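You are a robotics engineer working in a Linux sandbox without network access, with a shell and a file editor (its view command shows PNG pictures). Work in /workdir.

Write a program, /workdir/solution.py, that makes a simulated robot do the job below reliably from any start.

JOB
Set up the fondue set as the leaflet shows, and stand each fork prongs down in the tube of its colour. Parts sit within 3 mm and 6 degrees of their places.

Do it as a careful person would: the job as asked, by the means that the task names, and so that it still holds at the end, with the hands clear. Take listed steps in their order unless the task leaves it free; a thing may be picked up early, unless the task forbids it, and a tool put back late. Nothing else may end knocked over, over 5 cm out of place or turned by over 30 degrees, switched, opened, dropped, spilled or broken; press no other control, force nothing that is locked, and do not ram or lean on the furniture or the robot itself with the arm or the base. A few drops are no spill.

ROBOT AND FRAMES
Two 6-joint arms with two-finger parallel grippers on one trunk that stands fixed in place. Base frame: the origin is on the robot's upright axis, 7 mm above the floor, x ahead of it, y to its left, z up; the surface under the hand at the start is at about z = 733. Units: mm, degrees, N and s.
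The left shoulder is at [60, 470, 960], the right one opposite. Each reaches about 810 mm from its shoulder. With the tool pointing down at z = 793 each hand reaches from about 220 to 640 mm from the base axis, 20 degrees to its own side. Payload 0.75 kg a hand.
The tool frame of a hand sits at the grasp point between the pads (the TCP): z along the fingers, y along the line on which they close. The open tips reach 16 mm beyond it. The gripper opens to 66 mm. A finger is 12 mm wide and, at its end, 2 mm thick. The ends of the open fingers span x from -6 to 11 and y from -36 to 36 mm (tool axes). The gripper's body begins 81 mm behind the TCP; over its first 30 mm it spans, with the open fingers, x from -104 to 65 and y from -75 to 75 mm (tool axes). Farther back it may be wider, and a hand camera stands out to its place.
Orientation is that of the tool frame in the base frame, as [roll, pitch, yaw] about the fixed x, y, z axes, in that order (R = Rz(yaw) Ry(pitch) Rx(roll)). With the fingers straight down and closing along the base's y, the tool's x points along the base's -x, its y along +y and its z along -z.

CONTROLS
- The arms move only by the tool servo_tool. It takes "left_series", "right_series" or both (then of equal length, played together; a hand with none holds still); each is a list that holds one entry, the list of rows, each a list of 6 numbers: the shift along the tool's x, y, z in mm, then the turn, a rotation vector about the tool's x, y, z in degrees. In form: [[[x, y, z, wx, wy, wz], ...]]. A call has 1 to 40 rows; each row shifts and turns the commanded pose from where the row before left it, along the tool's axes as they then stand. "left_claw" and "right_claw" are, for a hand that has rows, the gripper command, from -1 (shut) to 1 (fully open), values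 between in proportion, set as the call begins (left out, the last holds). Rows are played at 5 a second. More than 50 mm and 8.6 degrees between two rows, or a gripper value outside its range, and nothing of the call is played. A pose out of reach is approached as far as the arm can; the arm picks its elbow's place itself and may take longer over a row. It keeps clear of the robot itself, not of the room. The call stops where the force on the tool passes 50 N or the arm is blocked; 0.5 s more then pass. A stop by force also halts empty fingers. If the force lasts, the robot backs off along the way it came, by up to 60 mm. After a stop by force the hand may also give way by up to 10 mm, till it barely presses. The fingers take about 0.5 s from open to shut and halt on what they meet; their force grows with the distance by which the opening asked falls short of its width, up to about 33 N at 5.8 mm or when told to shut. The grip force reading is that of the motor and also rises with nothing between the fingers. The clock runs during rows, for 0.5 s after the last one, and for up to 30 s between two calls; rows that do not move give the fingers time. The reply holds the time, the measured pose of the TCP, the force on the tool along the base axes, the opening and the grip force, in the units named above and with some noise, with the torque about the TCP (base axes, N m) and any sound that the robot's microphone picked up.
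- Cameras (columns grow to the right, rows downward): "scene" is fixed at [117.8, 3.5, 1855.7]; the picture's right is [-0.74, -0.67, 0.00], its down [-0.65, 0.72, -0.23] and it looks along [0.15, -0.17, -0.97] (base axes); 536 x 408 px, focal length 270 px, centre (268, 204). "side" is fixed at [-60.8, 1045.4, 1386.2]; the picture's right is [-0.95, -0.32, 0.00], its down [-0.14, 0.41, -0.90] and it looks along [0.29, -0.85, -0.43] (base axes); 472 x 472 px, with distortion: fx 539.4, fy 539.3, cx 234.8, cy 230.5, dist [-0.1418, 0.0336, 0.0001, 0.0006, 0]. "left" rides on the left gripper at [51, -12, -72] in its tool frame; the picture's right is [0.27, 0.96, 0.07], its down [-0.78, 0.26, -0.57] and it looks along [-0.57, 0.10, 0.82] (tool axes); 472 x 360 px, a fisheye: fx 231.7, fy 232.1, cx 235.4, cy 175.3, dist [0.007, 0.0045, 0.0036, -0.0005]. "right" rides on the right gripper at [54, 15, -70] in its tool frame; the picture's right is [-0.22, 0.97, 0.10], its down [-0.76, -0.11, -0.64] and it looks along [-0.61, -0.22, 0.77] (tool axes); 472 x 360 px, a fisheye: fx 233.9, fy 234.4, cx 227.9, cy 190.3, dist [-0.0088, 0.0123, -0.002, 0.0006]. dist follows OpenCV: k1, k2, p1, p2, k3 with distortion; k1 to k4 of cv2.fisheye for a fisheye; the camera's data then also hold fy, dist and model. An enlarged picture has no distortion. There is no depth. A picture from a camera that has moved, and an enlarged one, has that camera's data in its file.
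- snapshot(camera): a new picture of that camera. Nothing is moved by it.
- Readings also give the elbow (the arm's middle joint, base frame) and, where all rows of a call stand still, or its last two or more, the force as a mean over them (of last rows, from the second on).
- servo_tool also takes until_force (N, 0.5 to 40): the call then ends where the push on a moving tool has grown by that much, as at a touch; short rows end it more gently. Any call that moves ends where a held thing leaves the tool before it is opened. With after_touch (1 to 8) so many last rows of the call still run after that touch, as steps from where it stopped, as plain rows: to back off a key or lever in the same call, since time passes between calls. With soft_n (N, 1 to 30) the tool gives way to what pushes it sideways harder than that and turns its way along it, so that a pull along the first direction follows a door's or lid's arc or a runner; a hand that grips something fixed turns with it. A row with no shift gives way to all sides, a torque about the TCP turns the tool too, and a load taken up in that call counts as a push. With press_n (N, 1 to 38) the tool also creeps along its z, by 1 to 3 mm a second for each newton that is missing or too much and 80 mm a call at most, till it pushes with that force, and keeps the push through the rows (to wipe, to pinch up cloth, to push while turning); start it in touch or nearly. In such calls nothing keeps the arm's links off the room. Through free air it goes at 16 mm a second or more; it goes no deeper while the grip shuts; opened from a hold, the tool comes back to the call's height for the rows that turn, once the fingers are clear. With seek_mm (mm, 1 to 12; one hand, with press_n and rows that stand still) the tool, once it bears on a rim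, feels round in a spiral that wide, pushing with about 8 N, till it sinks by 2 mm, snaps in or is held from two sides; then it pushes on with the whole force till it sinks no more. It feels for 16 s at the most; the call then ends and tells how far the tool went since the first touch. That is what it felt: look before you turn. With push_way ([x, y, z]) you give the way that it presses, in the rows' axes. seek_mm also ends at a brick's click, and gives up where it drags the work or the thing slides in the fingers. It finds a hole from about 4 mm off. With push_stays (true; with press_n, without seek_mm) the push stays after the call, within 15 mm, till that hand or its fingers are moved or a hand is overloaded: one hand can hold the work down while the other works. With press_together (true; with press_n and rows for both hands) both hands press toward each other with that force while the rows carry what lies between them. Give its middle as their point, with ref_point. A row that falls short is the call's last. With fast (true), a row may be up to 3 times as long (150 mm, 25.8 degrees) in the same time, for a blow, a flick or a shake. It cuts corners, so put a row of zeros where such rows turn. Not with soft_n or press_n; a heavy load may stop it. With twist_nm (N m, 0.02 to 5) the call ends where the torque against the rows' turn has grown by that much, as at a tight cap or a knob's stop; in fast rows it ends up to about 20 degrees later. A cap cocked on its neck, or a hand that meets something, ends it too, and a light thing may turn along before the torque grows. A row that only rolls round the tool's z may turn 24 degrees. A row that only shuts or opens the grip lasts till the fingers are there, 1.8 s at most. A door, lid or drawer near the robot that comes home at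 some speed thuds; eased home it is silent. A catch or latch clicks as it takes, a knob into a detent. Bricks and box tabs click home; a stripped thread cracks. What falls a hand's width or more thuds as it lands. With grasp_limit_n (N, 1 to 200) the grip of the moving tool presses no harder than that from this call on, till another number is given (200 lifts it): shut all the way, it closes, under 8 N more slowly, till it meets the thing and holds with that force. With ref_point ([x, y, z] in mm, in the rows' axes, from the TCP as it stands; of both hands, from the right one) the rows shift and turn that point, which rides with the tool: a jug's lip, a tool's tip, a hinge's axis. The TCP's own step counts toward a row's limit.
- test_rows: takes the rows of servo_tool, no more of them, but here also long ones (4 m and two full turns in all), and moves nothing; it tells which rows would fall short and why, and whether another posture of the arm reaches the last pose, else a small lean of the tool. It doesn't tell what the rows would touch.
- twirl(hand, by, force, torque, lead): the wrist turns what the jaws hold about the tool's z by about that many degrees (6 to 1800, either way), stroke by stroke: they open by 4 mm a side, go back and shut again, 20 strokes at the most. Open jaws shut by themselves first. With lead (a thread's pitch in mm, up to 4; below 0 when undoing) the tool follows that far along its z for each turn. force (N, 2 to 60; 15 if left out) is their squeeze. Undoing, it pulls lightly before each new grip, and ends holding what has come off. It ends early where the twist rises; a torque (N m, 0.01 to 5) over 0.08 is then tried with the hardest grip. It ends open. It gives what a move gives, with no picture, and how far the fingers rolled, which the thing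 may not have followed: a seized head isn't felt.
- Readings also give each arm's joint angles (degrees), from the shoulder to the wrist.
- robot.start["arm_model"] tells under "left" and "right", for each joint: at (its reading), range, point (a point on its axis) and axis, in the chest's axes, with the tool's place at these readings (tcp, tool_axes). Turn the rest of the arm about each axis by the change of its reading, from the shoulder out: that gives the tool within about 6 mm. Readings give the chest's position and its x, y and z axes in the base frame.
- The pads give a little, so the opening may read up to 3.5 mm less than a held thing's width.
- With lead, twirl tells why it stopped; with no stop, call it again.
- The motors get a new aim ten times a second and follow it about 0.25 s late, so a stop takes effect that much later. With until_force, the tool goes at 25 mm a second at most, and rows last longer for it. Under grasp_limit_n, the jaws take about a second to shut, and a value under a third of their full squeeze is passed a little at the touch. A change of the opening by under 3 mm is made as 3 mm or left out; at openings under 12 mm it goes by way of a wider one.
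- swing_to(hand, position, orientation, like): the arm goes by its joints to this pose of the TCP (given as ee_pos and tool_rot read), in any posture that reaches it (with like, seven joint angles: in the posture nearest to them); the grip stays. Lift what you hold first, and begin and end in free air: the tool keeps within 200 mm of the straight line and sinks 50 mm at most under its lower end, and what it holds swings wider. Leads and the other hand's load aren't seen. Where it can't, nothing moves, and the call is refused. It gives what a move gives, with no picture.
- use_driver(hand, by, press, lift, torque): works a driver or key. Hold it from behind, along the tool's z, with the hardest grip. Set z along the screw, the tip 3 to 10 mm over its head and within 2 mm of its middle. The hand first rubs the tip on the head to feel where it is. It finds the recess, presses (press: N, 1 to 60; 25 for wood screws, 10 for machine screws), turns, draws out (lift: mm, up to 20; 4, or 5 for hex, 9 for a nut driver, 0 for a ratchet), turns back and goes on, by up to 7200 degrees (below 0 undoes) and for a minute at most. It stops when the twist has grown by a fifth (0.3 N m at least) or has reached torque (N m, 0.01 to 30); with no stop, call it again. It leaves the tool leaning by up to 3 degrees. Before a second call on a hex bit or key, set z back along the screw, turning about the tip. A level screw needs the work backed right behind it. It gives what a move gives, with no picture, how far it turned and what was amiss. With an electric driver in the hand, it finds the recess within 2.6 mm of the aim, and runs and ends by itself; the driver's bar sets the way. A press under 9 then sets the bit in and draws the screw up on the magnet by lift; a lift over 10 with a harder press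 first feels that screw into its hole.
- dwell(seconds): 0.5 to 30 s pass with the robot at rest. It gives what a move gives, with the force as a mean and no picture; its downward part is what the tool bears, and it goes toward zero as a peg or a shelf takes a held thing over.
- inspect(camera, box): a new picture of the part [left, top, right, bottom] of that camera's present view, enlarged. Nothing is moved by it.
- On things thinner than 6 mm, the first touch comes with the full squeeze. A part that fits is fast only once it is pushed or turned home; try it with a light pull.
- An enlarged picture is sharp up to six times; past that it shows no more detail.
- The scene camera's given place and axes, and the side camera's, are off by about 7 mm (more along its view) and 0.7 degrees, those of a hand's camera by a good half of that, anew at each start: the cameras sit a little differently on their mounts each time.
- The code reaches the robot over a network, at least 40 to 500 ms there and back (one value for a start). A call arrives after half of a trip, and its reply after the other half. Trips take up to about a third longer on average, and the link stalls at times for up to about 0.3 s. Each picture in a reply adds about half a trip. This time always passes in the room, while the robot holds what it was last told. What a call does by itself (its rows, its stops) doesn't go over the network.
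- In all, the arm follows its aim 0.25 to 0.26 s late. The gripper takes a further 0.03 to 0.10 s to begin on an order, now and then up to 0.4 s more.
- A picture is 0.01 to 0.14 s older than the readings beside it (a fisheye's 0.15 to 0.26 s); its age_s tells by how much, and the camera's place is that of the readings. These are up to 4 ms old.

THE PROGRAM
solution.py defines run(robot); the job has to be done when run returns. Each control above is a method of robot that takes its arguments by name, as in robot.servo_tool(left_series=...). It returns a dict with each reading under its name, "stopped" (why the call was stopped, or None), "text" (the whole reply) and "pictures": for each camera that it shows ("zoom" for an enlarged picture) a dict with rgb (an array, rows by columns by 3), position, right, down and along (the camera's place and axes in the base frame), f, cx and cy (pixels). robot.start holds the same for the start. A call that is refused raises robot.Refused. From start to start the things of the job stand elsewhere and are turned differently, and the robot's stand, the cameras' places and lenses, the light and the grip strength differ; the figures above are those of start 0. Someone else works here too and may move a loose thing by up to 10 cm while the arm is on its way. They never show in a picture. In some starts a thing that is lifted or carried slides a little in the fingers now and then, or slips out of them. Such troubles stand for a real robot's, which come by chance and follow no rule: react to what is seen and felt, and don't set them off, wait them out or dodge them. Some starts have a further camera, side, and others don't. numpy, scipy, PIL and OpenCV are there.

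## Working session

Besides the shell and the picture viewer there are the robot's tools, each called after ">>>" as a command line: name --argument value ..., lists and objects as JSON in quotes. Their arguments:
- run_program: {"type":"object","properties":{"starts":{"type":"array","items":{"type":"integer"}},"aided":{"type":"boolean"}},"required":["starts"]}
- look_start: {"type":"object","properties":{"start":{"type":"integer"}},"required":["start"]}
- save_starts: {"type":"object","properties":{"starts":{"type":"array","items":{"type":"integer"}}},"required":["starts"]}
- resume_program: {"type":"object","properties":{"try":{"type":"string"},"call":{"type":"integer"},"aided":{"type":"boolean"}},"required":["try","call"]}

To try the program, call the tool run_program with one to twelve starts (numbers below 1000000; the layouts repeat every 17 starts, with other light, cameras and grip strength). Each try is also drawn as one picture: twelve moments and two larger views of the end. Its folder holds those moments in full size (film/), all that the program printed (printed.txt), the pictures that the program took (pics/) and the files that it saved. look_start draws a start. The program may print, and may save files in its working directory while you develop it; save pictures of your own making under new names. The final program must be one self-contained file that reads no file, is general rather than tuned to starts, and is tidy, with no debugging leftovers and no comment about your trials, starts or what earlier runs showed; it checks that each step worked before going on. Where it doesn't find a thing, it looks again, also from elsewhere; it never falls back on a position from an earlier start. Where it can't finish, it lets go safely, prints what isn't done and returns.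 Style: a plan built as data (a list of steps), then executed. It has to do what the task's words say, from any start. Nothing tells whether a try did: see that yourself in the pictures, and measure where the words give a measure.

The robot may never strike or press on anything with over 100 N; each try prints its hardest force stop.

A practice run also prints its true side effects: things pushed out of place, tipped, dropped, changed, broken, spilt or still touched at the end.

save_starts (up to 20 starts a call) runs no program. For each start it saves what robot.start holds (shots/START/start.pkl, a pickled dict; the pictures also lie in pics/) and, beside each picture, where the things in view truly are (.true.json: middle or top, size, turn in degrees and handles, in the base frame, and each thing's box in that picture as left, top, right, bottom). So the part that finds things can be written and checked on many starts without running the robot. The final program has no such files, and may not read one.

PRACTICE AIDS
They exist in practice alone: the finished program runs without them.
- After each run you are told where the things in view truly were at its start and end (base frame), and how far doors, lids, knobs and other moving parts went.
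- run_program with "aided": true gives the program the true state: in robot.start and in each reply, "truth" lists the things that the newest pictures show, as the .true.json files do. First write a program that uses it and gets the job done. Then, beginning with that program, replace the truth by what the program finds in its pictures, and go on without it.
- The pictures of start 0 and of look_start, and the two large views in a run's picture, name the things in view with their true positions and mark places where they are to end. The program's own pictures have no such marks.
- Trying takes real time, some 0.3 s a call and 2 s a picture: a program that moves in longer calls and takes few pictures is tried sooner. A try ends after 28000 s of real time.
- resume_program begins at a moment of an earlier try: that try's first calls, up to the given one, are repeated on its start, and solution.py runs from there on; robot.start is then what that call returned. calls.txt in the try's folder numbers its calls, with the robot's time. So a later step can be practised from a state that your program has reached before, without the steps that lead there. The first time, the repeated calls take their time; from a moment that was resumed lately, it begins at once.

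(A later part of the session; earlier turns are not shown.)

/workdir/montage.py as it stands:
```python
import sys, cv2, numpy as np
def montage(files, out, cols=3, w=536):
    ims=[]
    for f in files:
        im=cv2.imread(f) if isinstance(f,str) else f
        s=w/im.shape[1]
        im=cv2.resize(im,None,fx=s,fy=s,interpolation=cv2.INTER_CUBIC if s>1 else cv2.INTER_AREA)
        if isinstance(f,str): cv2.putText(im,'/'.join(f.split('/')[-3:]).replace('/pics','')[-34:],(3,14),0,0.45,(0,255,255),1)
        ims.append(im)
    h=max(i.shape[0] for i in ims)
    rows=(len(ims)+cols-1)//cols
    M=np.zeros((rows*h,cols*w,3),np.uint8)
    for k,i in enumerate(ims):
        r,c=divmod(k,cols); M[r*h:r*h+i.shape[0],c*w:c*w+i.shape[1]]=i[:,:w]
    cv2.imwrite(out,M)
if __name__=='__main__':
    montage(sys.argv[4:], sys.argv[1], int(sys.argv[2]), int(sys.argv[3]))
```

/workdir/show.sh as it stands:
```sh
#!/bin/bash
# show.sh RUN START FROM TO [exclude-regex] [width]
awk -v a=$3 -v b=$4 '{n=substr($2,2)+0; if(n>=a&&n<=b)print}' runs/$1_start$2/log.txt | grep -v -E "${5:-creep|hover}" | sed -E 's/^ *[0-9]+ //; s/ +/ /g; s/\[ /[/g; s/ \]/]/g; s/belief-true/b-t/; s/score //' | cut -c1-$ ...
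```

View /workdir/v/m.jpg

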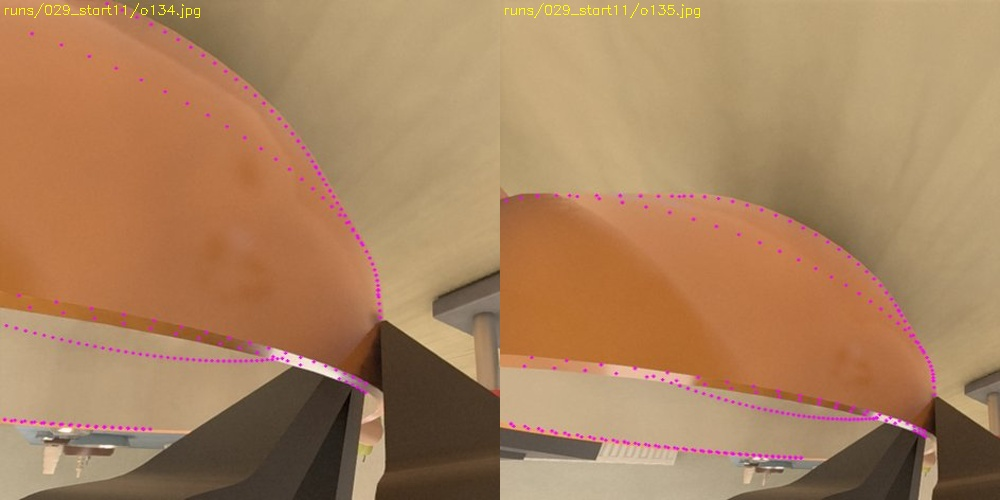

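```bash
cd /workdir && ./show.sh 029 15 66 84 'pic' 125 | head -9; echo; grep -E 'DONE burner cover|hover 12.5|entered' runs/029_start15/log.txt | sed -E 's/ +/ /g; s/belief.*//' | sed -n '3,14p' | cut -c5-110; echo; ./show.sh 029 16 618 624 'pic' 110; ./show.sh 029 4 372 377 'pic' 110
```

```text
#66 burner cup tilt 1.1 true [-51.5 -26.9 63.5] yaw -15 tilt 1 b-t [-0.2 0.6 -1.]
#67 creep err [-0.5 -1.7 0.1] 0.9 sl 0+0+-- open 11.4
#68 creep err [-0.4 0.6 -2.2] 0.6 sl 0+0++- open 11.4
#69 creep err [1.2 0.4 0.2] 0.2 sl 0-0+-- open 11.4
#69 hover 13 [1.2 0.4 13.2]
#71 burner cup tilt 0.3 true [-51.6 -23.9 44.5] yaw -15 tilt 0 b-t [-0.2 0.2 -0.6]
#71 TROUBLE the slab isn't where it was
#72 straight err [1.4 -2.2 3.8] 0.8 open 11.4
#74 travel left err [-0.5 -2.3 0.9] q [-34 43 84 -28 68 -55] open 11.4

 #249 hover 12.5 [ 0.4 0. 11.5]
 #253 entered True 0.6 1.5
 #267 DONE burner cover error 1.63 [-0.8 -1.7 4.5 9.6 0.8 1.4] true [-37.5 -28.7 47.5] yaw 17 tilt 10 
 #306 hover 12.5 [-0.2 0.4 13.9]
 #311 entered True 2.3 2.6
 #317 DONE burner cover error 3.59 [ -0.8 -10. 4. 19.8 -0. 0.8] true [-34.4 -35.6 41.5] yaw 17 tilt 21 
 #354 hover 12.5 [ 0.5 0.4 12.8]
 #360 entered False 10.2 4.5
 #367 hover 12.5 [-0.2 0.1 11.5]
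 #371 entered True -0.5 2.1
 #377 DONE burner cover error 0.22 [-0.2 -0.5 -1.1 -0. 0. 0.2] true [-37.5 -27.7 46.5] yaw 15 tilt 0 
 #411 entered True 3.6 0.7

#618 creep err [1.8 0.3 3.] 0.0 sl 0+0--- open 24.3
#619 creep err [1.7 0.3 2.9] 0.4 sl 0+0--+ open 24.1
#620 creep err [1.8 0.3 2.9] 0.4 sl 0+0--+ open 24.1
#621 creep err [1.8 0.4 2.9] 0.4 sl 0+0--+ open 24.3
#622 creep err [1.9 0.4 2.9] 0.7 sl 0+0--+ open 24.4
#622 hover 4 [1.9 0.4 6.9]
#623 creep err [2.1 0.3 4.3] 0.9 sl 0+0--0 open 24.6
#624 creep err [2.2 0.2 7.] 1.1 sl 0+0--0 open 24.8
#624 sink [2.2 0.2 6.7]
#624 TROUBLE the fingers don't get down to the green fork
#372 creep err [0.3 -1.4 1.4] 0.7 sl 0+0+-- open 44.2
#373 creep err [0.3 -1.4 1.4] 0.7 sl 0+0+-- open 44.2
#374 creep err [-0.3 -1.6 1.3] 1.2 sl 000+-- open 43.9
#375 creep err [-0.3 -1.6 1.3] 1.2 sl 000+-- open 43.7
#375 hover 4 [-0.3 -1.6 5.3]
#376 creep err [0.1 -1.3 4.8] 1.6 sl 0+0+-- open 44.2
#377 creep err [0.2 -1.2 6.8] 2.0 sl 0+0+-- open 44.2
#377 sink [0.2 -1.2 5.3]
#377 TROUBLE the fingers don't get down to the iron ring
```

```bash
cd /workdir && sed -n '68,72p' runs/029_start15/calls.txt | cut -c1-70; ./show.sh 029 15 253 266 'pic' 100 | sed -E 's/ sl .*//; s/creep err//; s/burner cover//' | tr '\n' ';'; echo;  ./show.sh 029 15 311 316 'pic' 100 | sed -E 's/ sl .*//; s/creep err//; s/burner cover//' | tr '\n' ';'; grep 'MOVE burner cover' runs/029_start15/log.txt | cut -c7-70; n=$(./show.sh 029 15 317 317 | grep -m1 -o -E 'pic [0-9]+' | cut -c5-); python3 montage.py v/m.jpg 3 400 runs/029_start15/o0$((n-2)).jpg runs/029_start15/o0$((n-1)).jpg runs/029_start15/o0$n.jpg
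```

```text
68 130.4 s servo_tool
69 131.4 s servo_tool
70 131.5 s inspect
71 131.6 s inspect
72 134.1 s servo_tool
#253  tilt 0.7 true [-36.5 -29.6 49.5] yaw 16 tilt 10 b-t [-1.2 2.1 -2.4];#253 entered True 0.6 1.5;#254  [0.1 0.4 1.2] 0.2;#254 hover 2 [0.1 0.4 3.2];#255  [0.1 1.3 1.1] 0.5;#256  [-0.5 1. -0.2] 0.3;#256 sink [-0.5 1. 0.2];#257  [0.9 -1.2 0.8] 0.5;#258  [-0.4 -0.5 -1.3] 0.2;#258 hover 2 [-0.4 -0.5 1.5];#259  [-0.1 1.5 2.9] 0.9;#260  [0.7 1.6 5.2] 1.4;#260 sink [0.7 1.6 3.1];#261  [-0.7 -0.7 -0.8] 0.7;#261 hover 2 [-0.7 -0.7 2.3];#262  [0.1 0.8 4.2] 1.1;#263  [0. 1.8 4.1] 1.3;#264  [-0. -0.9 -0.5] 0.9;#264 sink [-0. -0.9 -0.1];#265 grip 23.2 -> 23.1 0.0;#266 straight err [1.1 0.8 1.] 0.3 open 23.1;
#311  tilt 1.3 true [-35.5 -31.6 49.5] yaw 15 tilt 12 b-t [-1. 6.1 -1.8];#311 entered True 2.3 2.6;#312  [-0.3 -0.6 -0.7] 0.2;#312 hover 2 [-0.3 -0.6 0.9];#312 sink [-0.3 -0.6 0.9];#313 grip 23.2 -> 23.1 0.1;#314 straight err [0.6 -2.3 1.1] 0.4 open 23.1;#315  tilt 0.2 true [-34.4 -35.6 41.5] yaw 17 tilt 21 b-t [-3.1 8.8 5.];#316 travel right err [2.3 -1.9 -0.6] q [44 45 57 4 53 101] open 23.1;#204 MOVE burner cover left cost 7.2 grasp 10 [376.6 -22.3 738.7
#228 MOVE burner cover right cost 2.3 grasp 9 final real 364
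#281 MOVE burner cover right cost 2.7 grasp 9 final real 426
#331 MOVE burner cover right cost 3.4 grasp 10 final real 486
```

View /workdir/v/m.jpg

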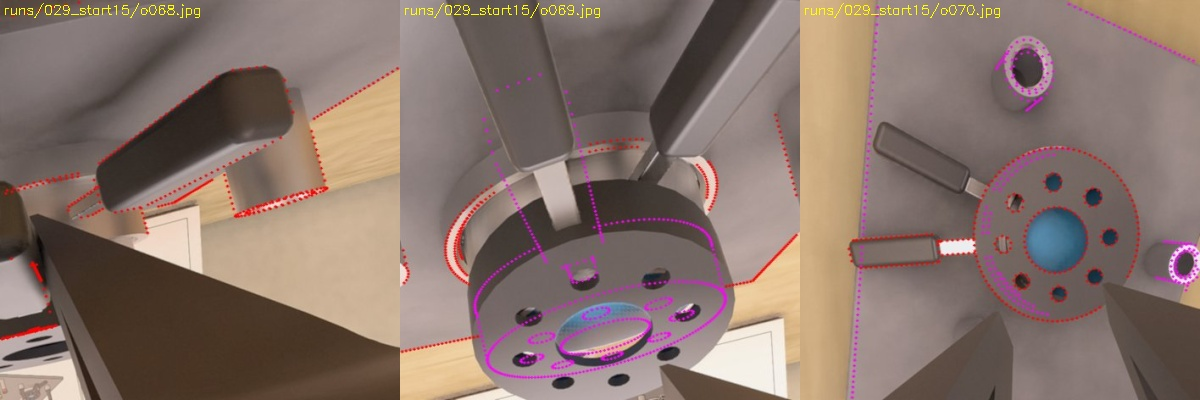

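```bash
cd /workdir && wc -l src/*.py && cat src/a_geo.py src/b_shape.py src/c_parts.py
```

```text
   121 src/a_geo.py
   182 src/b_shape.py
   149 src/c_parts.py
   249 src/d_view.py
   101 src/e_belief.py
    96 src/f_top.py
   347 src/g_arm.py
   231 src/h_world.py
   249 src/i_plan.py
   413 src/j_work.py
    73 src/k_main.py
  2211 total
"""Sets up the fondue set as its leaflet shows and stands the forks in their tubes.

Every part is a small solid model. The edges of these models are fitted to the pictures, and one
filter keeps the poses of the parts together with the errors of the cameras and of the arms.
"""

import contextlib
import functools
import itertools
import math
from dataclasses import dataclass, field

import cv2
import numpy as np
from scipy.spatial.transform import Rotation

# ---------------------------------------------------------------------------
# Poses: 4 x 4 matrices, millimetres and degrees
# ---------------------------------------------------------------------------

UP = np.array([0.0, 0.0, 1.0])


def pose(position=(0, 0, 0), rotation=None):
    result = np.eye(4)
    result[:3, 3] = position
    if rotation is not None:
        result[:3, :3] = rotation
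    return result


def turn(axis, degrees):
    """A rotation about the x (0), y (1) or z (2) axis, as a pose."""
    c, s = math.cos(math.radians(degrees)), math.sin(math.radians(degrees))
    i, j = (axis + 1) % 3, (axis + 2) % 3
    result = np.eye(4)
    result[i, i], result[i, j], result[j, i], result[j, j] = c, -s, s, c
    return result


def shift(x=0.0, y=0.0, z=0.0):
    return pose((x, y, z))


def flat(x, y, z, yaw):
    return shift(x, y, z) @ turn(2, yaw)


def inverse(t):
    return pose(-t[:3, :3].T @ t[:3, 3], t[:3, :3].T)


def apply(t, points):
    return np.asarray(points, float) @ t[:3, :3].T + t[:3, 3]


def from_rotvec(degrees):
    return cv2.Rodrigues(np.radians(np.asarray(degrees, float)))[0]


def to_rotvec(rotation):
    return np.degrees(Rotation.from_matrix(rotation[:3, :3]).as_rotvec())


def step(vector):
    """The pose given by a shift and a rotation vector."""
    return pose(vector[:3], from_rotvec(vector[3:]))


def unstep(t):
    return np.r_[t[:3, 3], to_rotvec(t)]


def adjoint(t):
    """Carries a small step along the axes of t into the frame in which t is given."""
    result = np.zeros((6, 6))
    result[:3, :3] = result[3:, 3:] = t[:3, :3]
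    result[:3, 3:] = np.radians(np.cross(t[:3, 3], t[:3, :3].T).T)
    return result


def loose(sigma, about=np.eye(4)):
    """The covariance of a pose that may be off by these amounts along and round the axes of about."""
    root = adjoint(about) * np.asarray(sigma, float)
    return root @ root.T


def yaw_of(t):
    return math.degrees(math.atan2(t[1, 0], t[0, 0]))


def tilt_of(t):
    return math.degrees(math.acos(np.clip(t[2, 2], -1, 1)))


def wrap(degrees, period=360.0):
    return (degrees + period / 2) % period - period / 2


def unit(vectors):
    vectors = np.asarray(vectors, float)
    return vectors / np.maximum(np.linalg.norm(vectors, axis=-1, keepdims=True), 1e-9)


def norm(vector):
    return float(np.linalg.norm(vector))


def blend(a, b, share):
    """The pose that lies this share of the straight way from a to b."""
    rotation = a[:3, :3] @ from_rotvec(share * to_rotvec(a[:3, :3].T @ b[:3, :3]))
    return pose(a[:3, 3] + share * (b[:3, 3] - a[:3, 3]), rotation)


def gap(a, b):
    """Distance and angle between two poses."""
    return norm(a[:3, 3] - b[:3, 3]), norm(to_rotvec(a[:3, :3].T @ b[:3, :3]))


def polar(radius, degrees, z=0.0):
    return shift(radius * math.cos(math.radians(degrees)), radius * math.sin(math.radians(degrees)), z)


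# ---------------------------------------------------------------------------
# Shapes: solids, and the edges by which a camera sees them
# ---------------------------------------------------------------------------

def spread(length, spacing, least=2):
    count = int(np.clip(length / spacing, least, 160))
    return (np.arange(count) + 0.5) / count


class Round:
    """A cylinder or cone along the z of its frame, with an optional bore."""

    def __init__(self, at, z0, z1, r0, r1=None, bore=0.0, edges="top bottom flank bore"):
        self.at, self.back = at, inverse(at)
        self.z0, self.z1, self.r0, self.r1 = z0, z1, r0, r0 if r1 is None else r1
        self.bore, self.edges = bore, edges.split()
        self.middle = apply(at, [0, 0, (z0 + z1) / 2])
        self.radius = math.hypot((z1 - z0) / 2, max(self.r0, self.r1))
        self.corners = apply(at, [[x, y, z] for z, r in ((z0, r0), (z1, self.r1)) for x in (-r, r) for y in (-r, r)])

    def outline(self, eye, spacing):
        eye = apply(self.back, eye)
        circles = {"top": (self.z1, self.r1), "bottom": (self.z0, self.r0), "bore": (self.z1, self.bore)}
        found = []
        for name, (z, r) in circles.items():
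            if name in self.edges and r > 0:
                a = 2 * np.pi * spread(2 * np.pi * r, spacing, 8)
                found.append((np.c_[r * np.cos(a), r * np.sin(a), np.full_like(a, z)],
                              np.c_[-np.sin(a), np.cos(a), 0 * a]))
        away = math.hypot(eye[0], eye[1])
        level = self.r0 + (self.r1 - self.r0) * (eye[2] - self.z0) / (self.z1 - self.z0)
        if "flank" in self.edges and abs(level) < 0.95 * away:
            for sign in (-1, 1):
                a = math.atan2(eye[1], eye[0]) + sign * math.acos(level / away)
                low = np.array([self.r0 * math.cos(a), self.r0 * math.sin(a), self.z0])
                high = np.array([self.r1 * math.cos(a), self.r1 * math.sin(a), self.z1])
                share = spread(self.z1 - self.z0, spacing)[:, None]
                found.append((low + share * (high - low), np.tile(unit(high - low), (len(share), 1))))
        return [(apply(self.at, p), t @ self.at[:3, :3].T) for p, t in found]

    def hides(self, points, eye, margin):
        start = apply(self.back, points)
        ray = apply(self.back, eye) - start
        rise = np.where(np.abs(ray[:, 2]) < 1e-6, 1e-6, ray[:, 2])
        low, high = (self.z0 - margin - start[:, 2]) / rise, (self.z1 + margin - start[:, 2]) / rise
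        enter, leave = np.maximum(np.minimum(low, high), 0), np.minimum(np.maximum(low, high), 1)
        nearest = -(start[:, :2] * ray[:, :2]).sum(1) / np.maximum((ray[:, :2] ** 2).sum(1), 1e-9)
        probes = start + np.stack([enter, leave, np.clip(nearest, enter, leave)])[..., None] * ray
        r = np.hypot(probes[..., 0], probes[..., 1])
        wall = self.r0 + (self.r1 - self.r0) * (probes[..., 2] - self.z0) / (self.z1 - self.z0)
        hit = (enter < leave) & (r < wall + margin).any(0)
        return hit & (r[:2].max(0) > self.bore - margin) if self.bore else hit

    def distance(self, points):
        p = apply(self.back, points)
        r = np.hypot(p[..., 0], p[..., 1])
        share = np.clip((p[..., 2] - self.z0) / (self.z1 - self.z0), 0, 1)
        across = r - (self.r0 + (self.r1 - self.r0) * share)
        if self.bore:
            across = np.maximum(across, self.bore - r)
        along = np.maximum(self.z0 - p[..., 2], p[..., 2] - self.z1)
        return np.hypot(np.maximum(across, 0), np.maximum(along, 0)) + np.minimum(np.maximum(across, along), 0)


class Block:
    """A box between two corners; with a fillet, only its silhouette counts as an edge."""

    def __init__(self, low, high, at=np.eye(4), fillet=0.0, edges=True):
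        self.at = at @ pose(np.add(low, high) / 2)
        self.back, self.half = inverse(self.at), np.subtract(high, low) / 2
        self.fillet, self.edges = fillet, edges
        self.middle, self.radius = self.at[:3, 3], norm(self.half)
        self.corners = apply(at, list(itertools.product(*zip(low, high))))

    def outline(self, eye, spacing):
        eye, core, found = apply(self.back, eye), self.half - self.fillet, []
        for k, si, sj in itertools.product(range(3) if self.edges else (), (-1, 1), (-1, 1)):
            i, j = (k + 1) % 3, (k + 2) % 3
            faces = int(si * eye[i] > self.half[i]) + int(sj * eye[j] > self.half[j])
            if faces == 0 or (faces == 2 and self.fillet):
                continue
            corner, tangent = np.zeros(3), np.eye(3)[k]
            corner[i], corner[j] = si * core[i], sj * core[j]
            outward = unit(np.cross(tangent, eye - corner))
            corner += self.fillet * outward * np.sign(si * outward[i] + sj * outward[j])
            along = (2 * spread(2 * core[k], spacing) - 1)[:, None] * core[k]
            found.append((apply(self.at, corner + along * tangent), np.tile(self.at[:3, k], (len(along), 1))))
        return found

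    def hides(self, points, eye, margin):
        start = apply(self.back, points)
        ray = apply(self.back, eye) - start
        ray = np.where(np.abs(ray) < 1e-6, 1e-6, ray)
        half = self.half + (margin if margin > 0 else margin - 0.35 * self.fillet)
        low, high = (-half - start) / ray, (half - start) / ray
        enter, leave = np.minimum(low, high).max(1), np.maximum(low, high).min(1)
        return (np.maximum(enter, 0) < np.minimum(leave, 1)) & bool(half.min() > 0)

    def distance(self, points):
        d = np.abs(apply(self.back, points)) - self.half
        return np.linalg.norm(np.maximum(d, 0), axis=-1) + np.minimum(d.max(-1), 0)


class Wedge:
    """The solid between two rectangles, each given as (z, x from, x to, y from, y to)."""

    def __init__(self, first, second, edges=(), at=np.eye(4)):
        self.corners = apply(at, [[x, y, z] for z, x0, x1, y0, y1 in (first, second)
                                  for x, y in ((x0, y0), (x1, y0), (x1, y1), (x0, y1))])
        self.edges = edges
        self.middle = self.corners.mean(0)
        self.radius = np.linalg.norm(self.corners - self.middle, axis=1).max()
        a, b, c = self.corners[[[0, 1, 2, 3, 0, 4], [1, 2, 3, 0, 1, 5], [4, 5, 6, 7, 2, 6]]]
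        normals = unit(np.cross(b - a, c - a))
        self.normals = normals * np.sign(((a - self.middle) * normals).sum(1, keepdims=True))
        self.levels = (self.normals * a).sum(1)

    def outline(self, eye, spacing):
        found = []
        for a, b in (self.corners[list(edge)] for edge in self.edges):
            share = spread(norm(b - a), spacing)[:, None]
            found.append((a + share * (b - a), np.tile(unit(b - a), (len(share), 1))))
        return found

    def hides(self, points, eye, margin):
        room = self.levels + margin - points @ self.normals.T
        speed = (eye - points) @ self.normals.T
        reach = room / np.where(np.abs(speed) < 1e-6, 1e-6, speed)
        enter, leave = np.where(speed <= -1e-6, reach, 0).max(1), np.where(speed > -1e-6, reach, 1).min(1)
        return np.maximum(enter, 0) < np.minimum(leave, 1)

    def distance(self, points):
        return (points @ self.normals.T - self.levels).max(-1)

    def surface(self, spacing):
        found = []
        for face in ((0, 1, 5, 4), (1, 2, 6, 5), (2, 3, 7, 6), (3, 0, 4, 7), (0, 1, 2, 3), (4, 5, 6, 7)):
            a, b, c, d = self.corners[list(face)]
            for share in np.linspace(0, 1, round(norm(d - a) / spacing) + 2):
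                first, last = a + share * (d - a), b + share * (c - b)
                found.append(np.linspace(first, last, round(norm(last - first) / spacing) + 2))
        return thin_out(np.vstack(found), 0.5 * spacing)


def thin_out(points, cell):
    return points[np.unique(np.round(points / cell), axis=0, return_index=True)[1]]


class Shape:
    def __init__(self, *solids):
        self.solids = solids
        self.middle = np.average([s.middle for s in solids], 0, [s.radius ** 2 for s in solids])
        self.corners = np.vstack([s.corners for s in solids])
        self.radius = max(norm(s.middle - self.middle) + s.radius for s in solids)

    def outline(self, eye, spacing):
        """Points on the edges, their tangents, and the number of the edge of each point."""
        found = [edge for solid in self.solids for edge in solid.outline(eye, spacing)]
        numbers = np.concatenate([np.full(len(p), k) for k, (p, _) in enumerate(found)])
        return np.vstack([p for p, _ in found]), np.vstack([t for _, t in found]), numbers

    def hides(self, points, eye, margin=-0.25):
        """Which points the shape, grown by the margin, hides from the eye."""
        hidden = np.zeros(len(points), bool)
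        rays = unit(points - eye)
        for solid in self.solids:
            to_solid = solid.middle - eye
            near = to_solid @ to_solid - (rays @ to_solid) ** 2 < (solid.radius + 2 * abs(margin)) ** 2
            near &= ~hidden
            if near.any():
                hidden[near] = solid.hides(points[near], eye, margin)
        return hidden

    def distance(self, points):
        return np.min([solid.distance(points) for solid in self.solids], 0)

    def surface(self, spacing):
        """Points on all edges and flanks."""
        eyes = self.middle + 5000 * np.array([[1, 0.1, 0.3], [-0.1, 1, -0.3], [-1, -0.1, -0.3], [0.1, -1, 0.3]])
        return thin_out(np.vstack([self.outline(eye, spacing)[0] for eye in eyes]), 0.5 * spacing)


# ---------------------------------------------------------------------------
# The parts of the set: their shapes, and the ways to grip them
# ---------------------------------------------------------------------------

HERE = np.eye(4)
FINGER_TIP, FINGER_MIDDLE, FINGER_HALF = 16.0, 3.0, 5.7
TIPS = np.array([FINGER_MIDDLE, 0, FINGER_TIP])
WIDEST = 66.0


@dataclass
class Grasp:
    """The tool's pose in the part's frame, the width gripped, and the opening that passes over it."""
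    at: np.ndarray
    width: float
    opening: float
    cost: float


def pinches(point, closing, down, width, opening, depth, leans, cost=0.0):
    """Grasps of a point that lean from the direction down, with the finger tips so deep beyond it."""
    found = []
    for y, lean in itertools.product((unit(closing), -unit(closing)), leans):
        slant = math.radians(min(abs(lean), 35))
        inset = (depth - FINGER_HALF * math.sin(slant)) / math.cos(slant)
        frame = pose(point, np.c_[np.cross(y, down), y, down])
        at = frame @ turn(1, lean) @ shift(-FINGER_MIDDLE, 0, inset - FINGER_TIP)
        found.append(Grasp(at, width, opening, cost + (lean / 40) ** 2))
    return found


def all_round(grasps, angles):
    return [Grasp(turn(2, a) @ g.at, g.width, g.opening, g.cost) for a in angles for g in grasps]


@dataclass
class Kind:
    name: str
    shape: Shape
    rests: tuple = (HERE,)      # the poses in which it lies on a table
    period: float = 360.0       # the turn about its z that leaves it as it was
    mass: float = 0.0
    level: bool = True          # whether it is carried without being tipped
    anchor: tuple = (0, 0, 0)   # the point by which it is searched for
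    slender: bool = False       # whether it is guided by a look at its foot, and may end turned any way
    variants: tuple = ()        # other shapes that it may show in the same pose
    grasps: list = field(default_factory=list)

    def __post_init__(self):
        self.points = self.shape.surface(5.0)
        self.sole = 0.85 * self.points[self.points[:, 2] < 1.5]
        self.grips = np.array([grasp.at for grasp in self.grasps])
        self.has_handle = self.period == 360 and bool(self.grasps)
        pitch = self.period if self.period and not self.slender else 15
        self.turns = np.array([turn(2, angle) for angle in np.arange(0, 360, pitch)])


def burner_handle(z):
    return (Block((-2.8, -50.3, z - 1.5), (2.8, -34, z + 1.5), fillet=0.01),
            Block((-5.7, -88, z - 5.1), (5.7, -50.3, z + 5.1), fillet=2))


def fork_shape(angle):
    """A fork whose prongs are turned by this angle against the faces of its handle."""
    long, at = ((0, 4), (1, 5), (2, 6), (3, 7)), turn(2, angle)
    return Shape(Block((-6, -6, 180), (6, 6, 205), fillet=2), Block((-6, -6, 125), (6, 6, 180), fillet=2),
                 Round(HERE, 38.5, 125, 2, edges="flank bottom"),
                 Wedge((26, -4.1, 4.1, -0.9, 0.9), (38.5, -2.2, 2.2, -0.9, 0.9), long, at),
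                 Wedge((23.5, -1.4, 1.4, -0.9, 0.9), (26, -1.4, 1.4, -0.9, 0.9), ((0, 1), (2, 3)), at),
                 *[Wedge((0, 3.3, 3.7, -0.9, 0.9), (26, 1.25, 4.1, -0.9, 0.9), (*long, (1, 2)), at @ turn(2, half))
                   for half in (0, 180)])


def ring_pinches(depth, cost):
    """Grasps across the ring's band. Leaning fingers bite with one corner, and that is brought onto the x axis."""
    return [Grasp(turn(2, np.clip(12 * g.at[1, 2], -4, 4)) @ g.at, g.width, g.opening, g.cost)
            for g in pinches((64, 0, 2.5), X_AXIS, -UP, 28, 44, depth, FAR_LEANS, cost)]


X_AXIS, Y_AXIS = np.eye(3)[:2]
LEANS = (-40, -30, -20, -10, 0, 10, 20, 30, 40)
FAR_LEANS = (-47, -38, -27, -14, 0, 14, 27, 38, 47)
SEAT = shift(-45, 0, 15)
SOCKETS = [SEAT @ polar(66, angle) for angle in (90, 210, 330)]
TUBES = [shift(112, y, 15) for y in (-66, -22, 22, 66)]
BLOCK_HOLES = [shift(x, 0, 5) for x in (-42, 0, 42)]
FLOOR = shift(z=2)      # of the seat, the sockets and the tubes
POT_HANDLE = shift(-70, 0, 49.6) @ turn(1, -84.4)
POT_WALL = turn(1, 3.6)[:3, :3]

SLAB = Kind("slab", Shape(
    Block((-140, -90, 0), (140, 90, 15)),
    Round(SEAT, 0, 6.3, 39, bore=35, edges="bore"), Round(SEAT, 6.3, 8, 39, bore=36.5, edges="top bore"),
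    *[Round(at, 0, 23.9, 10, bore=6.3, edges="bore flank") for at in SOCKETS],
    *[Round(at, 23.9, 25, 10, bore=7.5, edges="top bore") for at in SOCKETS],
    *[Round(at, 0, 58, 7.8, bore=4.8, edges="flank") for at in TUBES],
    *[Round(at, 58, 70, 9.2, bore=4.8, edges="bottom flank bore") for at in TUBES],
    *[Round(at, 70, 72, 9.2, bore=7, edges="top bore") for at in TUBES]))

CUP = Kind("burner cup", Shape(
    Round(HERE, 1, 22, 34, bore=31.1), Round(HERE, 0, 4, 33, edges=""), *burner_handle(14.4)),
    mass=0.03, grasps=pinches((0, -64, 14.4), X_AXIS, -UP, 11.4, 26, 9, LEANS)
    + all_round(pinches((32, 0, 17), X_AXIS, -UP, 4, 18, 6, LEANS, 1.0), range(-30, 211, 30)))

TIN = Kind("fuel tin", Shape(Round(HERE, 0, 28, 29.25), Round(HERE, 27, 28, 27.05, edges="top")),
           period=0, mass=0.03, grasps=pinches((0, 0, 25), Y_AXIS, -UP, 59, WIDEST, 4.5, LEANS))

COVER = Kind("burner cover", Shape(
    Round(HERE, 0, 15, 34, bore=13), *[Round(polar(22, a), 14, 15, 3.35, edges="top") for a in range(0, 360, 45)],
    *burner_handle(9.5)),
    mass=0.02, grasps=pinches((0, -64, 9.5), X_AXIS, -UP, 11.4, 26, 7.5, LEANS)
    + all_round(pinches((22.8, 0, 13), X_AXIS, -UP, 22, 33, 2.5, LEANS, 2.0), range(-45, 226, 45)))

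LEG = Kind("stove leg", Shape(
    Round(HERE, 0, 80, 6), Round(HERE, 80, 87, 3.4, edges="flank"), Round(HERE, 87, 89, 3.4, 1.3, edges="top flank")),
    rests=(HERE, shift(z=6) @ turn(1, 90) @ shift(z=-44)), period=0, mass=0.02, level=False,
    grasps=pinches((0, 0, 68), Y_AXIS, -UP, 12, 26, 7, (-65, -50, -40, -30, -20, 20, 30, 40, 50, 65))
    + pinches((0, 0, 66), Y_AXIS, -X_AXIS, 12, 26, 4.5, (-45, -35, 35, 45), 2.0))

RING = Kind("iron ring", Shape(
    Round(HERE, 0, 5, 78, bore=50), *[Round(polar(66, a), 4, 5, 4, edges="top") for a in (90, 210, 330)]),
    period=120, mass=0.13, grasps=all_round(ring_pinches(7.5, 0.0) + ring_pinches(3.9, 1.0), (-15, 15, 45, 75)))

POT = Kind("caquelon", Shape(
    Round(HERE, 0, 7.3, 57, 60.7, edges="bottom flank"),
    Round(HERE, 7.3, 29, 60.7, 71.8, bore=61.5, edges="flank top"),
    Round(HERE, 29, 63.6, 71.8, 74, bore=70.9, edges="top bore flank"),
    Round(POT_HANDLE, 3, 22.3, 5.9, edges="flank"), Round(POT_HANDLE, 22.3, 82.8, 8.9)),
    mass=0.17, grasps=all_round(pinches((71.9, 0, 54), POT_WALL @ X_AXIS, POT_WALL @ -UP, 3, 24, 10, FAR_LEANS),
                                range(-135, 136, 15)))

FORK = Kind("fork", fork_shape(0), rests=(shift(z=6) @ turn(1, -90) @ shift(z=-102.5),), period=90, mass=0.01,
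            level=False, anchor=(0, 0, 192.5), slender=True, variants=(fork_shape(90),),
            grasps=pinches((0, 0, 158), Y_AXIS, -X_AXIS, 12, 24, 4.3, range(-40, 41, 8))
            + pinches((0, 0, 150), Y_AXIS, -X_AXIS, 12, 22, 2, range(-30, 31, 10), 2.0))

BLOCK = Kind("leg block", Shape(Block((-62, -26, 0), (62, 26, 25))), period=180)

REST = Kind("wooden rest", Shape(
    Block((-40, -75, 0), (-30, 75, 12)), Block((30, -75, 0), (40, 75, 12)), Block((-30, -7, 0), (30, 7, 5))),
    period=180)

LEAFLET = Kind("leaflet", Shape(Block((-210, 0, -2), (210, 297, 0), turn(0, 62), fillet=0.01),
                                Block((59, 13, 0), (166, 82, 0.1), turn(0, 62), fillet=0.01)))

# The forks' caps and the tubes' collars against grey, as logarithms: red over green, and yellow over blue.
COLOURS = {"red": (0.74, 0.5), "yellow": (0.04, 0.76), "green": (-0.45, 0.12), "blue": (-0.29, -0.52)}
```

```bash
cd /workdir && cat src/d_view.py src/e_belief.py
```

```text
# ---------------------------------------------------------------------------
# Pictures: projecting edges into them and measuring where the edges lie
# ---------------------------------------------------------------------------

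def camera_pose(picture):
    axes = np.c_[picture["right"], picture["down"], picture["along"]]
    u, _, v = np.linalg.svd(axes)
    return pose(picture["position"], u @ v)


class Image:
    """A picture without distortion; its axes may be turned against those of its camera."""

    def __init__(self, picture, turned=np.eye(4)):
        self.rgb = np.ascontiguousarray(picture["rgb"])
        self.f = float(picture["f"])
        self.centre = np.array([picture["cx"], picture["cy"]], float) - 0.5
        self.turned = turned
        self.size = np.array(self.rgb.shape[1::-1])
        self.tones = np.log(self.rgb.astype(np.float32) + 30)
        self.blurred = {}

    def smooth(self, sigma):
        if sigma not in self.blurred:
            self.blurred[sigma] = cv2.GaussianBlur(self.tones, (0, 0), sigma)
        return self.blurred[sigma]

    def maps(self):
        return edge_maps(self.smooth(0.8), 1)

    def pixels(self, points):
        return points[..., :2] / np.maximum(points[..., 2:], 1e-3) * self.f + self.centre

    def contains(self, pixels, border=2):
        return ((pixels >= border) & (pixels <= self.size - 1 - border)).all(-1)

    def colours(self, points):
        pixels = self.pixels(points)
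        x, y = np.round(pixels[self.contains(pixels)]).astype(int).T
        return self.tones[y, x]

    def normals(self, points, tangents):
        """Unit normals of the projected edges, and the pixels that a millimetre of edge covers."""
        along = (tangents[:, :2] - points[:, :2] / points[:, 2:] * tangents[:, 2:]) / points[:, 2:] * self.f
        length = np.linalg.norm(along, axis=1)
        return np.c_[-along[:, 1], along[:, 0]] / np.maximum(length, 1e-9)[:, None], length

    def edges_across(self, pixels, normals, reach, blur, keep=4):
        """The offsets along each normal at which edges lie, and their strengths from 0 to 1."""
        stride = max(0.5, 0.6 * blur)
        offsets = np.arange(-math.ceil(reach / stride) - 2, math.ceil(reach / stride) + 3) * stride
        tangents = np.c_[normals[:, 1], -normals[:, 0]]
        line = pixels[:, None] + offsets[None, :, None] * normals[:, None]
        side = 1.2 * blur * tangents[:, None]
        strips = [cv2.remap(self.smooth(blur), (line + k * side).astype(np.float32), None, cv2.INTER_CUBIC,
                            borderMode=cv2.BORDER_REPLICATE) for k in (-1, 0, 1)]
        across = np.linalg.norm(np.gradient(sum(strips) / 3, stride, axis=1), axis=2)
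        along = np.linalg.norm(strips[2] - strips[0], axis=2) / (2.4 * blur)
        before, here, after = across[:, :-2], across[:, 1:-1], across[:, 2:]
        contrast = (np.maximum(here - 1.5 * along[:, 1:-1], 0) * math.hypot(blur, 0.8)) ** 2
        strength = contrast / (contrast + 0.05 ** 2) * (0.7 + 0.3 * contrast / (contrast + 0.2 ** 2))
        strength *= (here > before) & (here >= after) & self.contains(line[:, 1:-1], 1)
        peak = offsets[1:-1] + stride * 0.5 * (before - after) / np.minimum(before - 2 * here + after, -1e-9)
        best = np.argsort(-strength * np.exp(-0.5 * (offsets[1:-1] / reach) ** 2), axis=1)[:, :keep]
        strength = np.take_along_axis(strength, best, 1)
        return np.where(strength > 0, np.take_along_axis(peak, best, 1), 0), strength


DIRECTIONS = 12     # of edges
SEEN = 0.38         # the share of its edges by which a thing counts as seen


def edge_maps(tones, slack):
    """For each edge direction, how well each pixel serves as such an edge, at half the picture's size."""
    gx, gy = cv2.Scharr(tones, -1, 1, 0, scale=1 / 32), cv2.Scharr(tones, -1, 0, 1, scale=1 / 32)
    xx, yy, xy = (sum(cv2.split(product)) for product in (gx * gx, gy * gy, gx * gy))
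    power = np.hypot(xx - yy, 2 * xy)
    angle = 0.5 * np.arctan2(2 * xy, xx - yy)
    ridge = power / (cv2.dilate(power, np.ones((3, 3))) + 1e-9)
    strength = 255 * power / (power + 0.04 ** 2) * ridge
    kernel = cv2.getStructuringElement(cv2.MORPH_ELLIPSE, (2 * slack + 1,) * 2)
    maps = []
    for k in range(DIRECTIONS):
        fit = np.cos(angle - np.float32(k * np.pi / DIRECTIONS)) ** 2
        fit *= fit * fit
        single = cv2.dilate((strength * fit * fit).astype(np.uint8), kernel)
        maps.append(cv2.GaussianBlur(single, (0, 0), 1.2)[::2, ::2].astype(np.uint16))
    return maps


def match_edges(maps, pixels, normals, low, size):
    """The mean edge response of at most 250 points, shifted from low on in steps of two pixels."""
    total = np.zeros(size[::-1], np.uint16)
    bins = np.round(np.arctan2(normals[:, 1], normals[:, 0]) / np.pi * DIRECTIONS).astype(int) % DIRECTIONS
    height, width = maps[0].shape
    for (x, y), k in zip(np.round((pixels + low) / 2).astype(int).tolist(), bins.tolist()):
        x0, y0, x1, y1 = max(x, 0), max(y, 0), min(x + size[0], width), min(y + size[1], height)
        if x0 < x1 and y0 < y1:
            total[y0 - y:y1 - y, x0 - x:x1 - x] += maps[k][y0:y1, x0:x1]
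    return total.astype(np.float32) / (255 * max(len(pixels), 1))


def peaks(response, count, radius):
    """The highest cells of a map that lie this far apart, each with its value."""
    found = []
    for _ in range(count):
        row, column = map(int, np.unravel_index(response.argmax(), response.shape))
        found.append(((row, column), float(response[row, column])))
        cv2.circle(response, (column, row), radius, -1.0, -1)
    return found


def some(count, most):
    return np.unique(np.linspace(0, count - 1, min(count, most)).astype(int))


@dataclass
class Fit:
    """A shape's pose in the axes of a picture, and what the edges tell about a step from there."""
    at: np.ndarray
    score: float = 0.0
    length: float = 0.0
    information: np.ndarray = None
    pull: np.ndarray = None

    @property
    def good(self):
        return self.score > SEEN

    @property
    def hidden(self):
        """Whether too little of the shape would show to tell anything."""
        return self.length < 40


class Sighting:
    """One shape in one picture, behind the shapes that may hide it (each with its pose and a margin)."""

    def __init__(self, image, shape, screens=()):
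        self.image, self.shape, self.screens = image, shape, screens

    def scale(self, at):
        """Pixels per millimetre."""
        return self.image.f / max(apply(at, self.shape.middle)[2], 60.0)

    def edges(self, at, pitch=4.0):
        """The visible edge points, their tangents, edge numbers, and the share of pitch that each covers."""
        eye, spacing = inverse(at)[:3, 3], pitch / self.scale(at)
        points, tangents, numbers = self.shape.outline(eye, spacing)
        seen = apply(at, points)
        keep = np.flatnonzero((seen[:, 2] > 15) & self.image.contains(self.image.pixels(seen)))
        keep = keep[~self.shape.hides(points[keep], eye)]
        for shape, place, margin in self.screens:
            back = inverse(place)
            keep = keep[~shape.hides(apply(back, seen[keep]), back[:3, 3], margin)]
        stretch = self.image.normals(seen[keep], tangents[keep] @ at[:3, :3].T)[1]
        return points[keep], tangents[keep], numbers[keep], np.minimum(1, stretch * spacing / pitch)

    def slopes(self, at, points, tangents):
        """The edge points' pixels and normals, and how a step of the shape moves them along the normals."""
        seen = apply(at, points)
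        normals = self.image.normals(seen, tangents @ at[:3, :3].T)[0]
        slope = np.c_[normals, -(normals * seen[:, :2]).sum(1) / seen[:, 2]] * self.image.f / seen[:, 2:] @ at[:3, :3]
        return self.image.pixels(seen), normals, np.c_[slope, np.radians(np.cross(points, slope))]

    def fit(self, expected, covariance, tries=5):
        """The best fit among the poses that the covariance allows."""
        points, tangents, _, cover = self.edges(expected, 8.0)
        if cover.sum() < 5:
            return Fit(expected)
        slopes = self.slopes(expected, points, tangents)[2]
        doubt = float(np.sqrt(np.percentile(((slopes @ covariance) * slopes).sum(1), 98)))
        if doubt < 2.5:
            return self.settle(expected, expected, covariance, doubt + 0.7)
        starts = self.guesses(expected, covariance, points[cover > 0.4], tangents[cover > 0.4],
                              tries if doubt < 25 else 2 * tries)
        fits = [self.settle(start, expected, covariance, 3.5) for start in starts]
        surprise = [self.surprise(fit, expected, covariance) for fit in fits]
        return max(zip(fits, surprise), key=lambda pair: pair[0].score - 0.003 * pair[1])[0]

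    @staticmethod
    def surprise(fit, expected, covariance):
        off = unstep(inverse(expected) @ fit.at)
        return float(off @ np.linalg.solve(covariance + 0.1 ** 2 * np.eye(6), off))

    def guesses(self, expected, covariance, points, tangents, keep):
        """Poses drawn from the covariance, each slid over the picture to where its edges match best."""
        if len(points) < 5:
            return [expected]
        chosen = some(len(points), 160)
        points, tangents, image = points[chosen], tangents[chosen], self.image
        middle = points[np.argmin(np.linalg.norm(points - points.mean(0), axis=1))]
        seen = apply(expected, middle)
        across = np.c_[np.eye(2), -seen[:2] / seen[2]] * image.f / seen[2] @ expected[:3, :3]
        moves = np.c_[across, np.radians(np.cross(middle, across))]
        spot = moves @ covariance @ moves.T + 2.0 * np.eye(2)
        gain = covariance @ moves.T @ np.linalg.inv(spot)
        values, vectors = np.linalg.eigh(covariance - gain @ moves @ covariance)
        root = vectors * np.sqrt(np.maximum(values, 0))
        bend = np.sqrt(np.percentile(((self.slopes(expected, points, tangents)[2] @ root) ** 2).sum(1), 90))
        draws = np.random.default_rng(0).normal(size=(int(np.clip(2 * bend ** 2, 1, 150)), 6))
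        draws[0] = 0
        reach = 2 * np.ceil(np.clip(1.7 * np.sqrt(np.diag(spot)), 2, 90)).astype(int)
        shifts = np.stack(np.meshgrid(*(np.arange(-r, r + 1, 2) for r in reach)), -1)
        penalty = 0.004 * ((shifts @ np.linalg.inv(spot)) * shifts).sum(-1)
        found = []
        for draw in draws:
            at = expected @ step(root @ draw)
            pixels, normals, _ = self.slopes(at, points, tangents)
            response = match_edges(image.maps, pixels, normals, -reach, tuple(reach + 1)) - penalty
            for peak, value in peaks(response, 4, 3):
                found.append((value - 0.002 * draw @ draw, at, image.pixels(apply(at, middle)) + shifts[peak]))
        starts, traces = [], []
        for _, at, aim in sorted(found, key=lambda entry: -entry[0])[:4 * keep]:
            for _ in range(3):
                at = at @ step(gain @ (aim - image.pixels(apply(at, middle))))
            pixels, normals, _ = self.slopes(at, points, tangents)
            if all(np.percentile(np.abs(((pixels - other) * normals).sum(1)), 80) > 2.5 for other in traces):
                starts.append(at)
                traces.append(pixels)
        return starts[:keep]

    def settle(self, at, expected, covariance, slack):
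        """Draws the shape onto the edges near it, with a tolerance in pixels that shrinks by rounds."""
        finest = max(0.9, 0.25 * self.scale(at))
        rounds = [s for s in slack * 0.65 ** np.arange(6) if s > 1.1 * finest] + [finest] * 2
        for sigma in rounds:
            points, tangents, numbers, cover = self.edges(at)
            if cover.sum() < 8:
                return Fit(at)
            pixels, normals, slopes = self.slopes(at, points, tangents)
            offsets, strength = self.image.edges_across(pixels, normals, 2.5 * sigma + 1, 0.8)
            back, move = unstep(inverse(at) @ expected), np.zeros(6)
            for _ in range(4):
                near = strength * np.exp(-0.5 * ((offsets - (slopes @ move)[:, None]) / sigma) ** 2)
                shares = near / (near.sum(1, keepdims=True) + 0.15) * cover[:, None]
                # The points of one edge share its errors, so a long edge counts for less than their sum.
                crowd = np.bincount(numbers, shares.sum(1))[numbers]
                weights = shares / ((0.6 * sigma) ** 2 + crowd * (0.25 * finest) ** 2)[:, None]
                information = slopes.T @ (slopes * weights.sum(1)[:, None])
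                pull = slopes.T @ (weights * offsets).sum(1)
                move = back + covariance @ np.linalg.solve(np.eye(6) + information @ covariance,
                                                           pull - information @ back)
            at = at @ step(move)
        score = float(near.max(1) @ cover / cover.sum())
        return Fit(at, score, 4.0 * cover.sum() / self.scale(at), information, pull - information @ move)


# ---------------------------------------------------------------------------
# What is believed about every pose, and how surely
# ---------------------------------------------------------------------------

class Belief:
    """A Kalman filter over small corrections to all frames."""

    def __init__(self):
        self.mean, self.covariance = np.zeros(0), np.zeros((0, 0))

    def allot(self, count):
        first = len(self.mean)
        self.mean, self.covariance = np.pad(self.mean, (0, count)), np.pad(self.covariance, (0, count))
        return slice(first, first + count)

    def fade(self, index, covariance, keep=0.0):
        """Keeps this share of what is known about these corrections; the rest is drawn anew."""
        self.mean[index] *= keep
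        self.covariance[index, :] *= keep
        self.covariance[:, index] *= keep
        self.covariance[index, index] += (1 - keep ** 2) * covariance

    @staticmethod
    def link(frame, other):
        """How the corrections move a frame against another, along the axes of the first."""
        return adjoint(inverse(frame.pose)) @ (frame.slopes() - other.slopes())

    def doubt(self, frame, other):
        link = self.link(frame, other)
        return link @ self.covariance @ link.T

    def absorb(self, frame, other, at, information, pull=np.zeros(6)):
        """Takes in a measurement which says that the frame has the pose at in the other frame."""
        prior = self.mean.copy()
        for _ in range(3):
            link = self.link(frame, other)
            off = unstep(inverse(other.pose @ at) @ frame.pose) + link @ (prior - self.mean)
            spill = self.covariance @ link.T
            gain = spill @ np.linalg.inv(np.eye(6) + information @ link @ spill)
            self.mean = prior + gain @ (pull - information @ off)
        self.covariance -= gain @ information @ spill.T
        self.covariance = (self.covariance + self.covariance.T) / 2


class Frame:
    """A pose within a parent frame (or the base frame), with its correction in the belief."""

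    def __init__(self, belief, parent=None, local=HERE, covariance=np.zeros((6, 6))):
        self.belief, self.index = belief, belief.allot(6)
        self.put(parent, local, covariance)

    def put(self, parent, local, covariance):
        self.parent, self.nominal = parent, local
        self.belief.fade(self.index, covariance)

    def loosen(self, covariance):
        self.belief.covariance[self.index, self.index] += covariance

    @property
    def local(self):
        return self.nominal @ step(self.belief.mean[self.index])

    @property
    def pose(self):
        return self.parent.pose @ self.local if self.parent else self.local

    def slopes(self):
        slopes = self.parent.slopes() if self.parent else np.zeros((6, len(self.belief.mean)))
        slopes[:, self.index] += adjoint(self.pose)
        return slopes


class Thing(Frame):
    """A part or an obstacle. It has no parent for as long as its place isn't known."""

    def __init__(self, belief, kind, colour=None):
        super().__init__(belief)
        self.kind, self.colour = kind, colour
        self.name = f"{colour} {kind.name}" if colour else kind.name
        self.seated = False
        self.missed = []        # the places at which it was sought in vain

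    def misses_at(self, place):
        return sum(norm(apply(place, self.shape.middle) - spot) < 12 for spot in self.missed)

    def lose(self):
        self.missed, self.parent, self.seated = [self.middle], None, False

    @property
    def located(self):
        return self.parent.located if isinstance(self.parent, Thing) else self.parent is not None

    @property
    def shape(self):
        return self.kind.shape

    @property
    def middle(self):
        return apply(self.pose, self.shape.middle)
```

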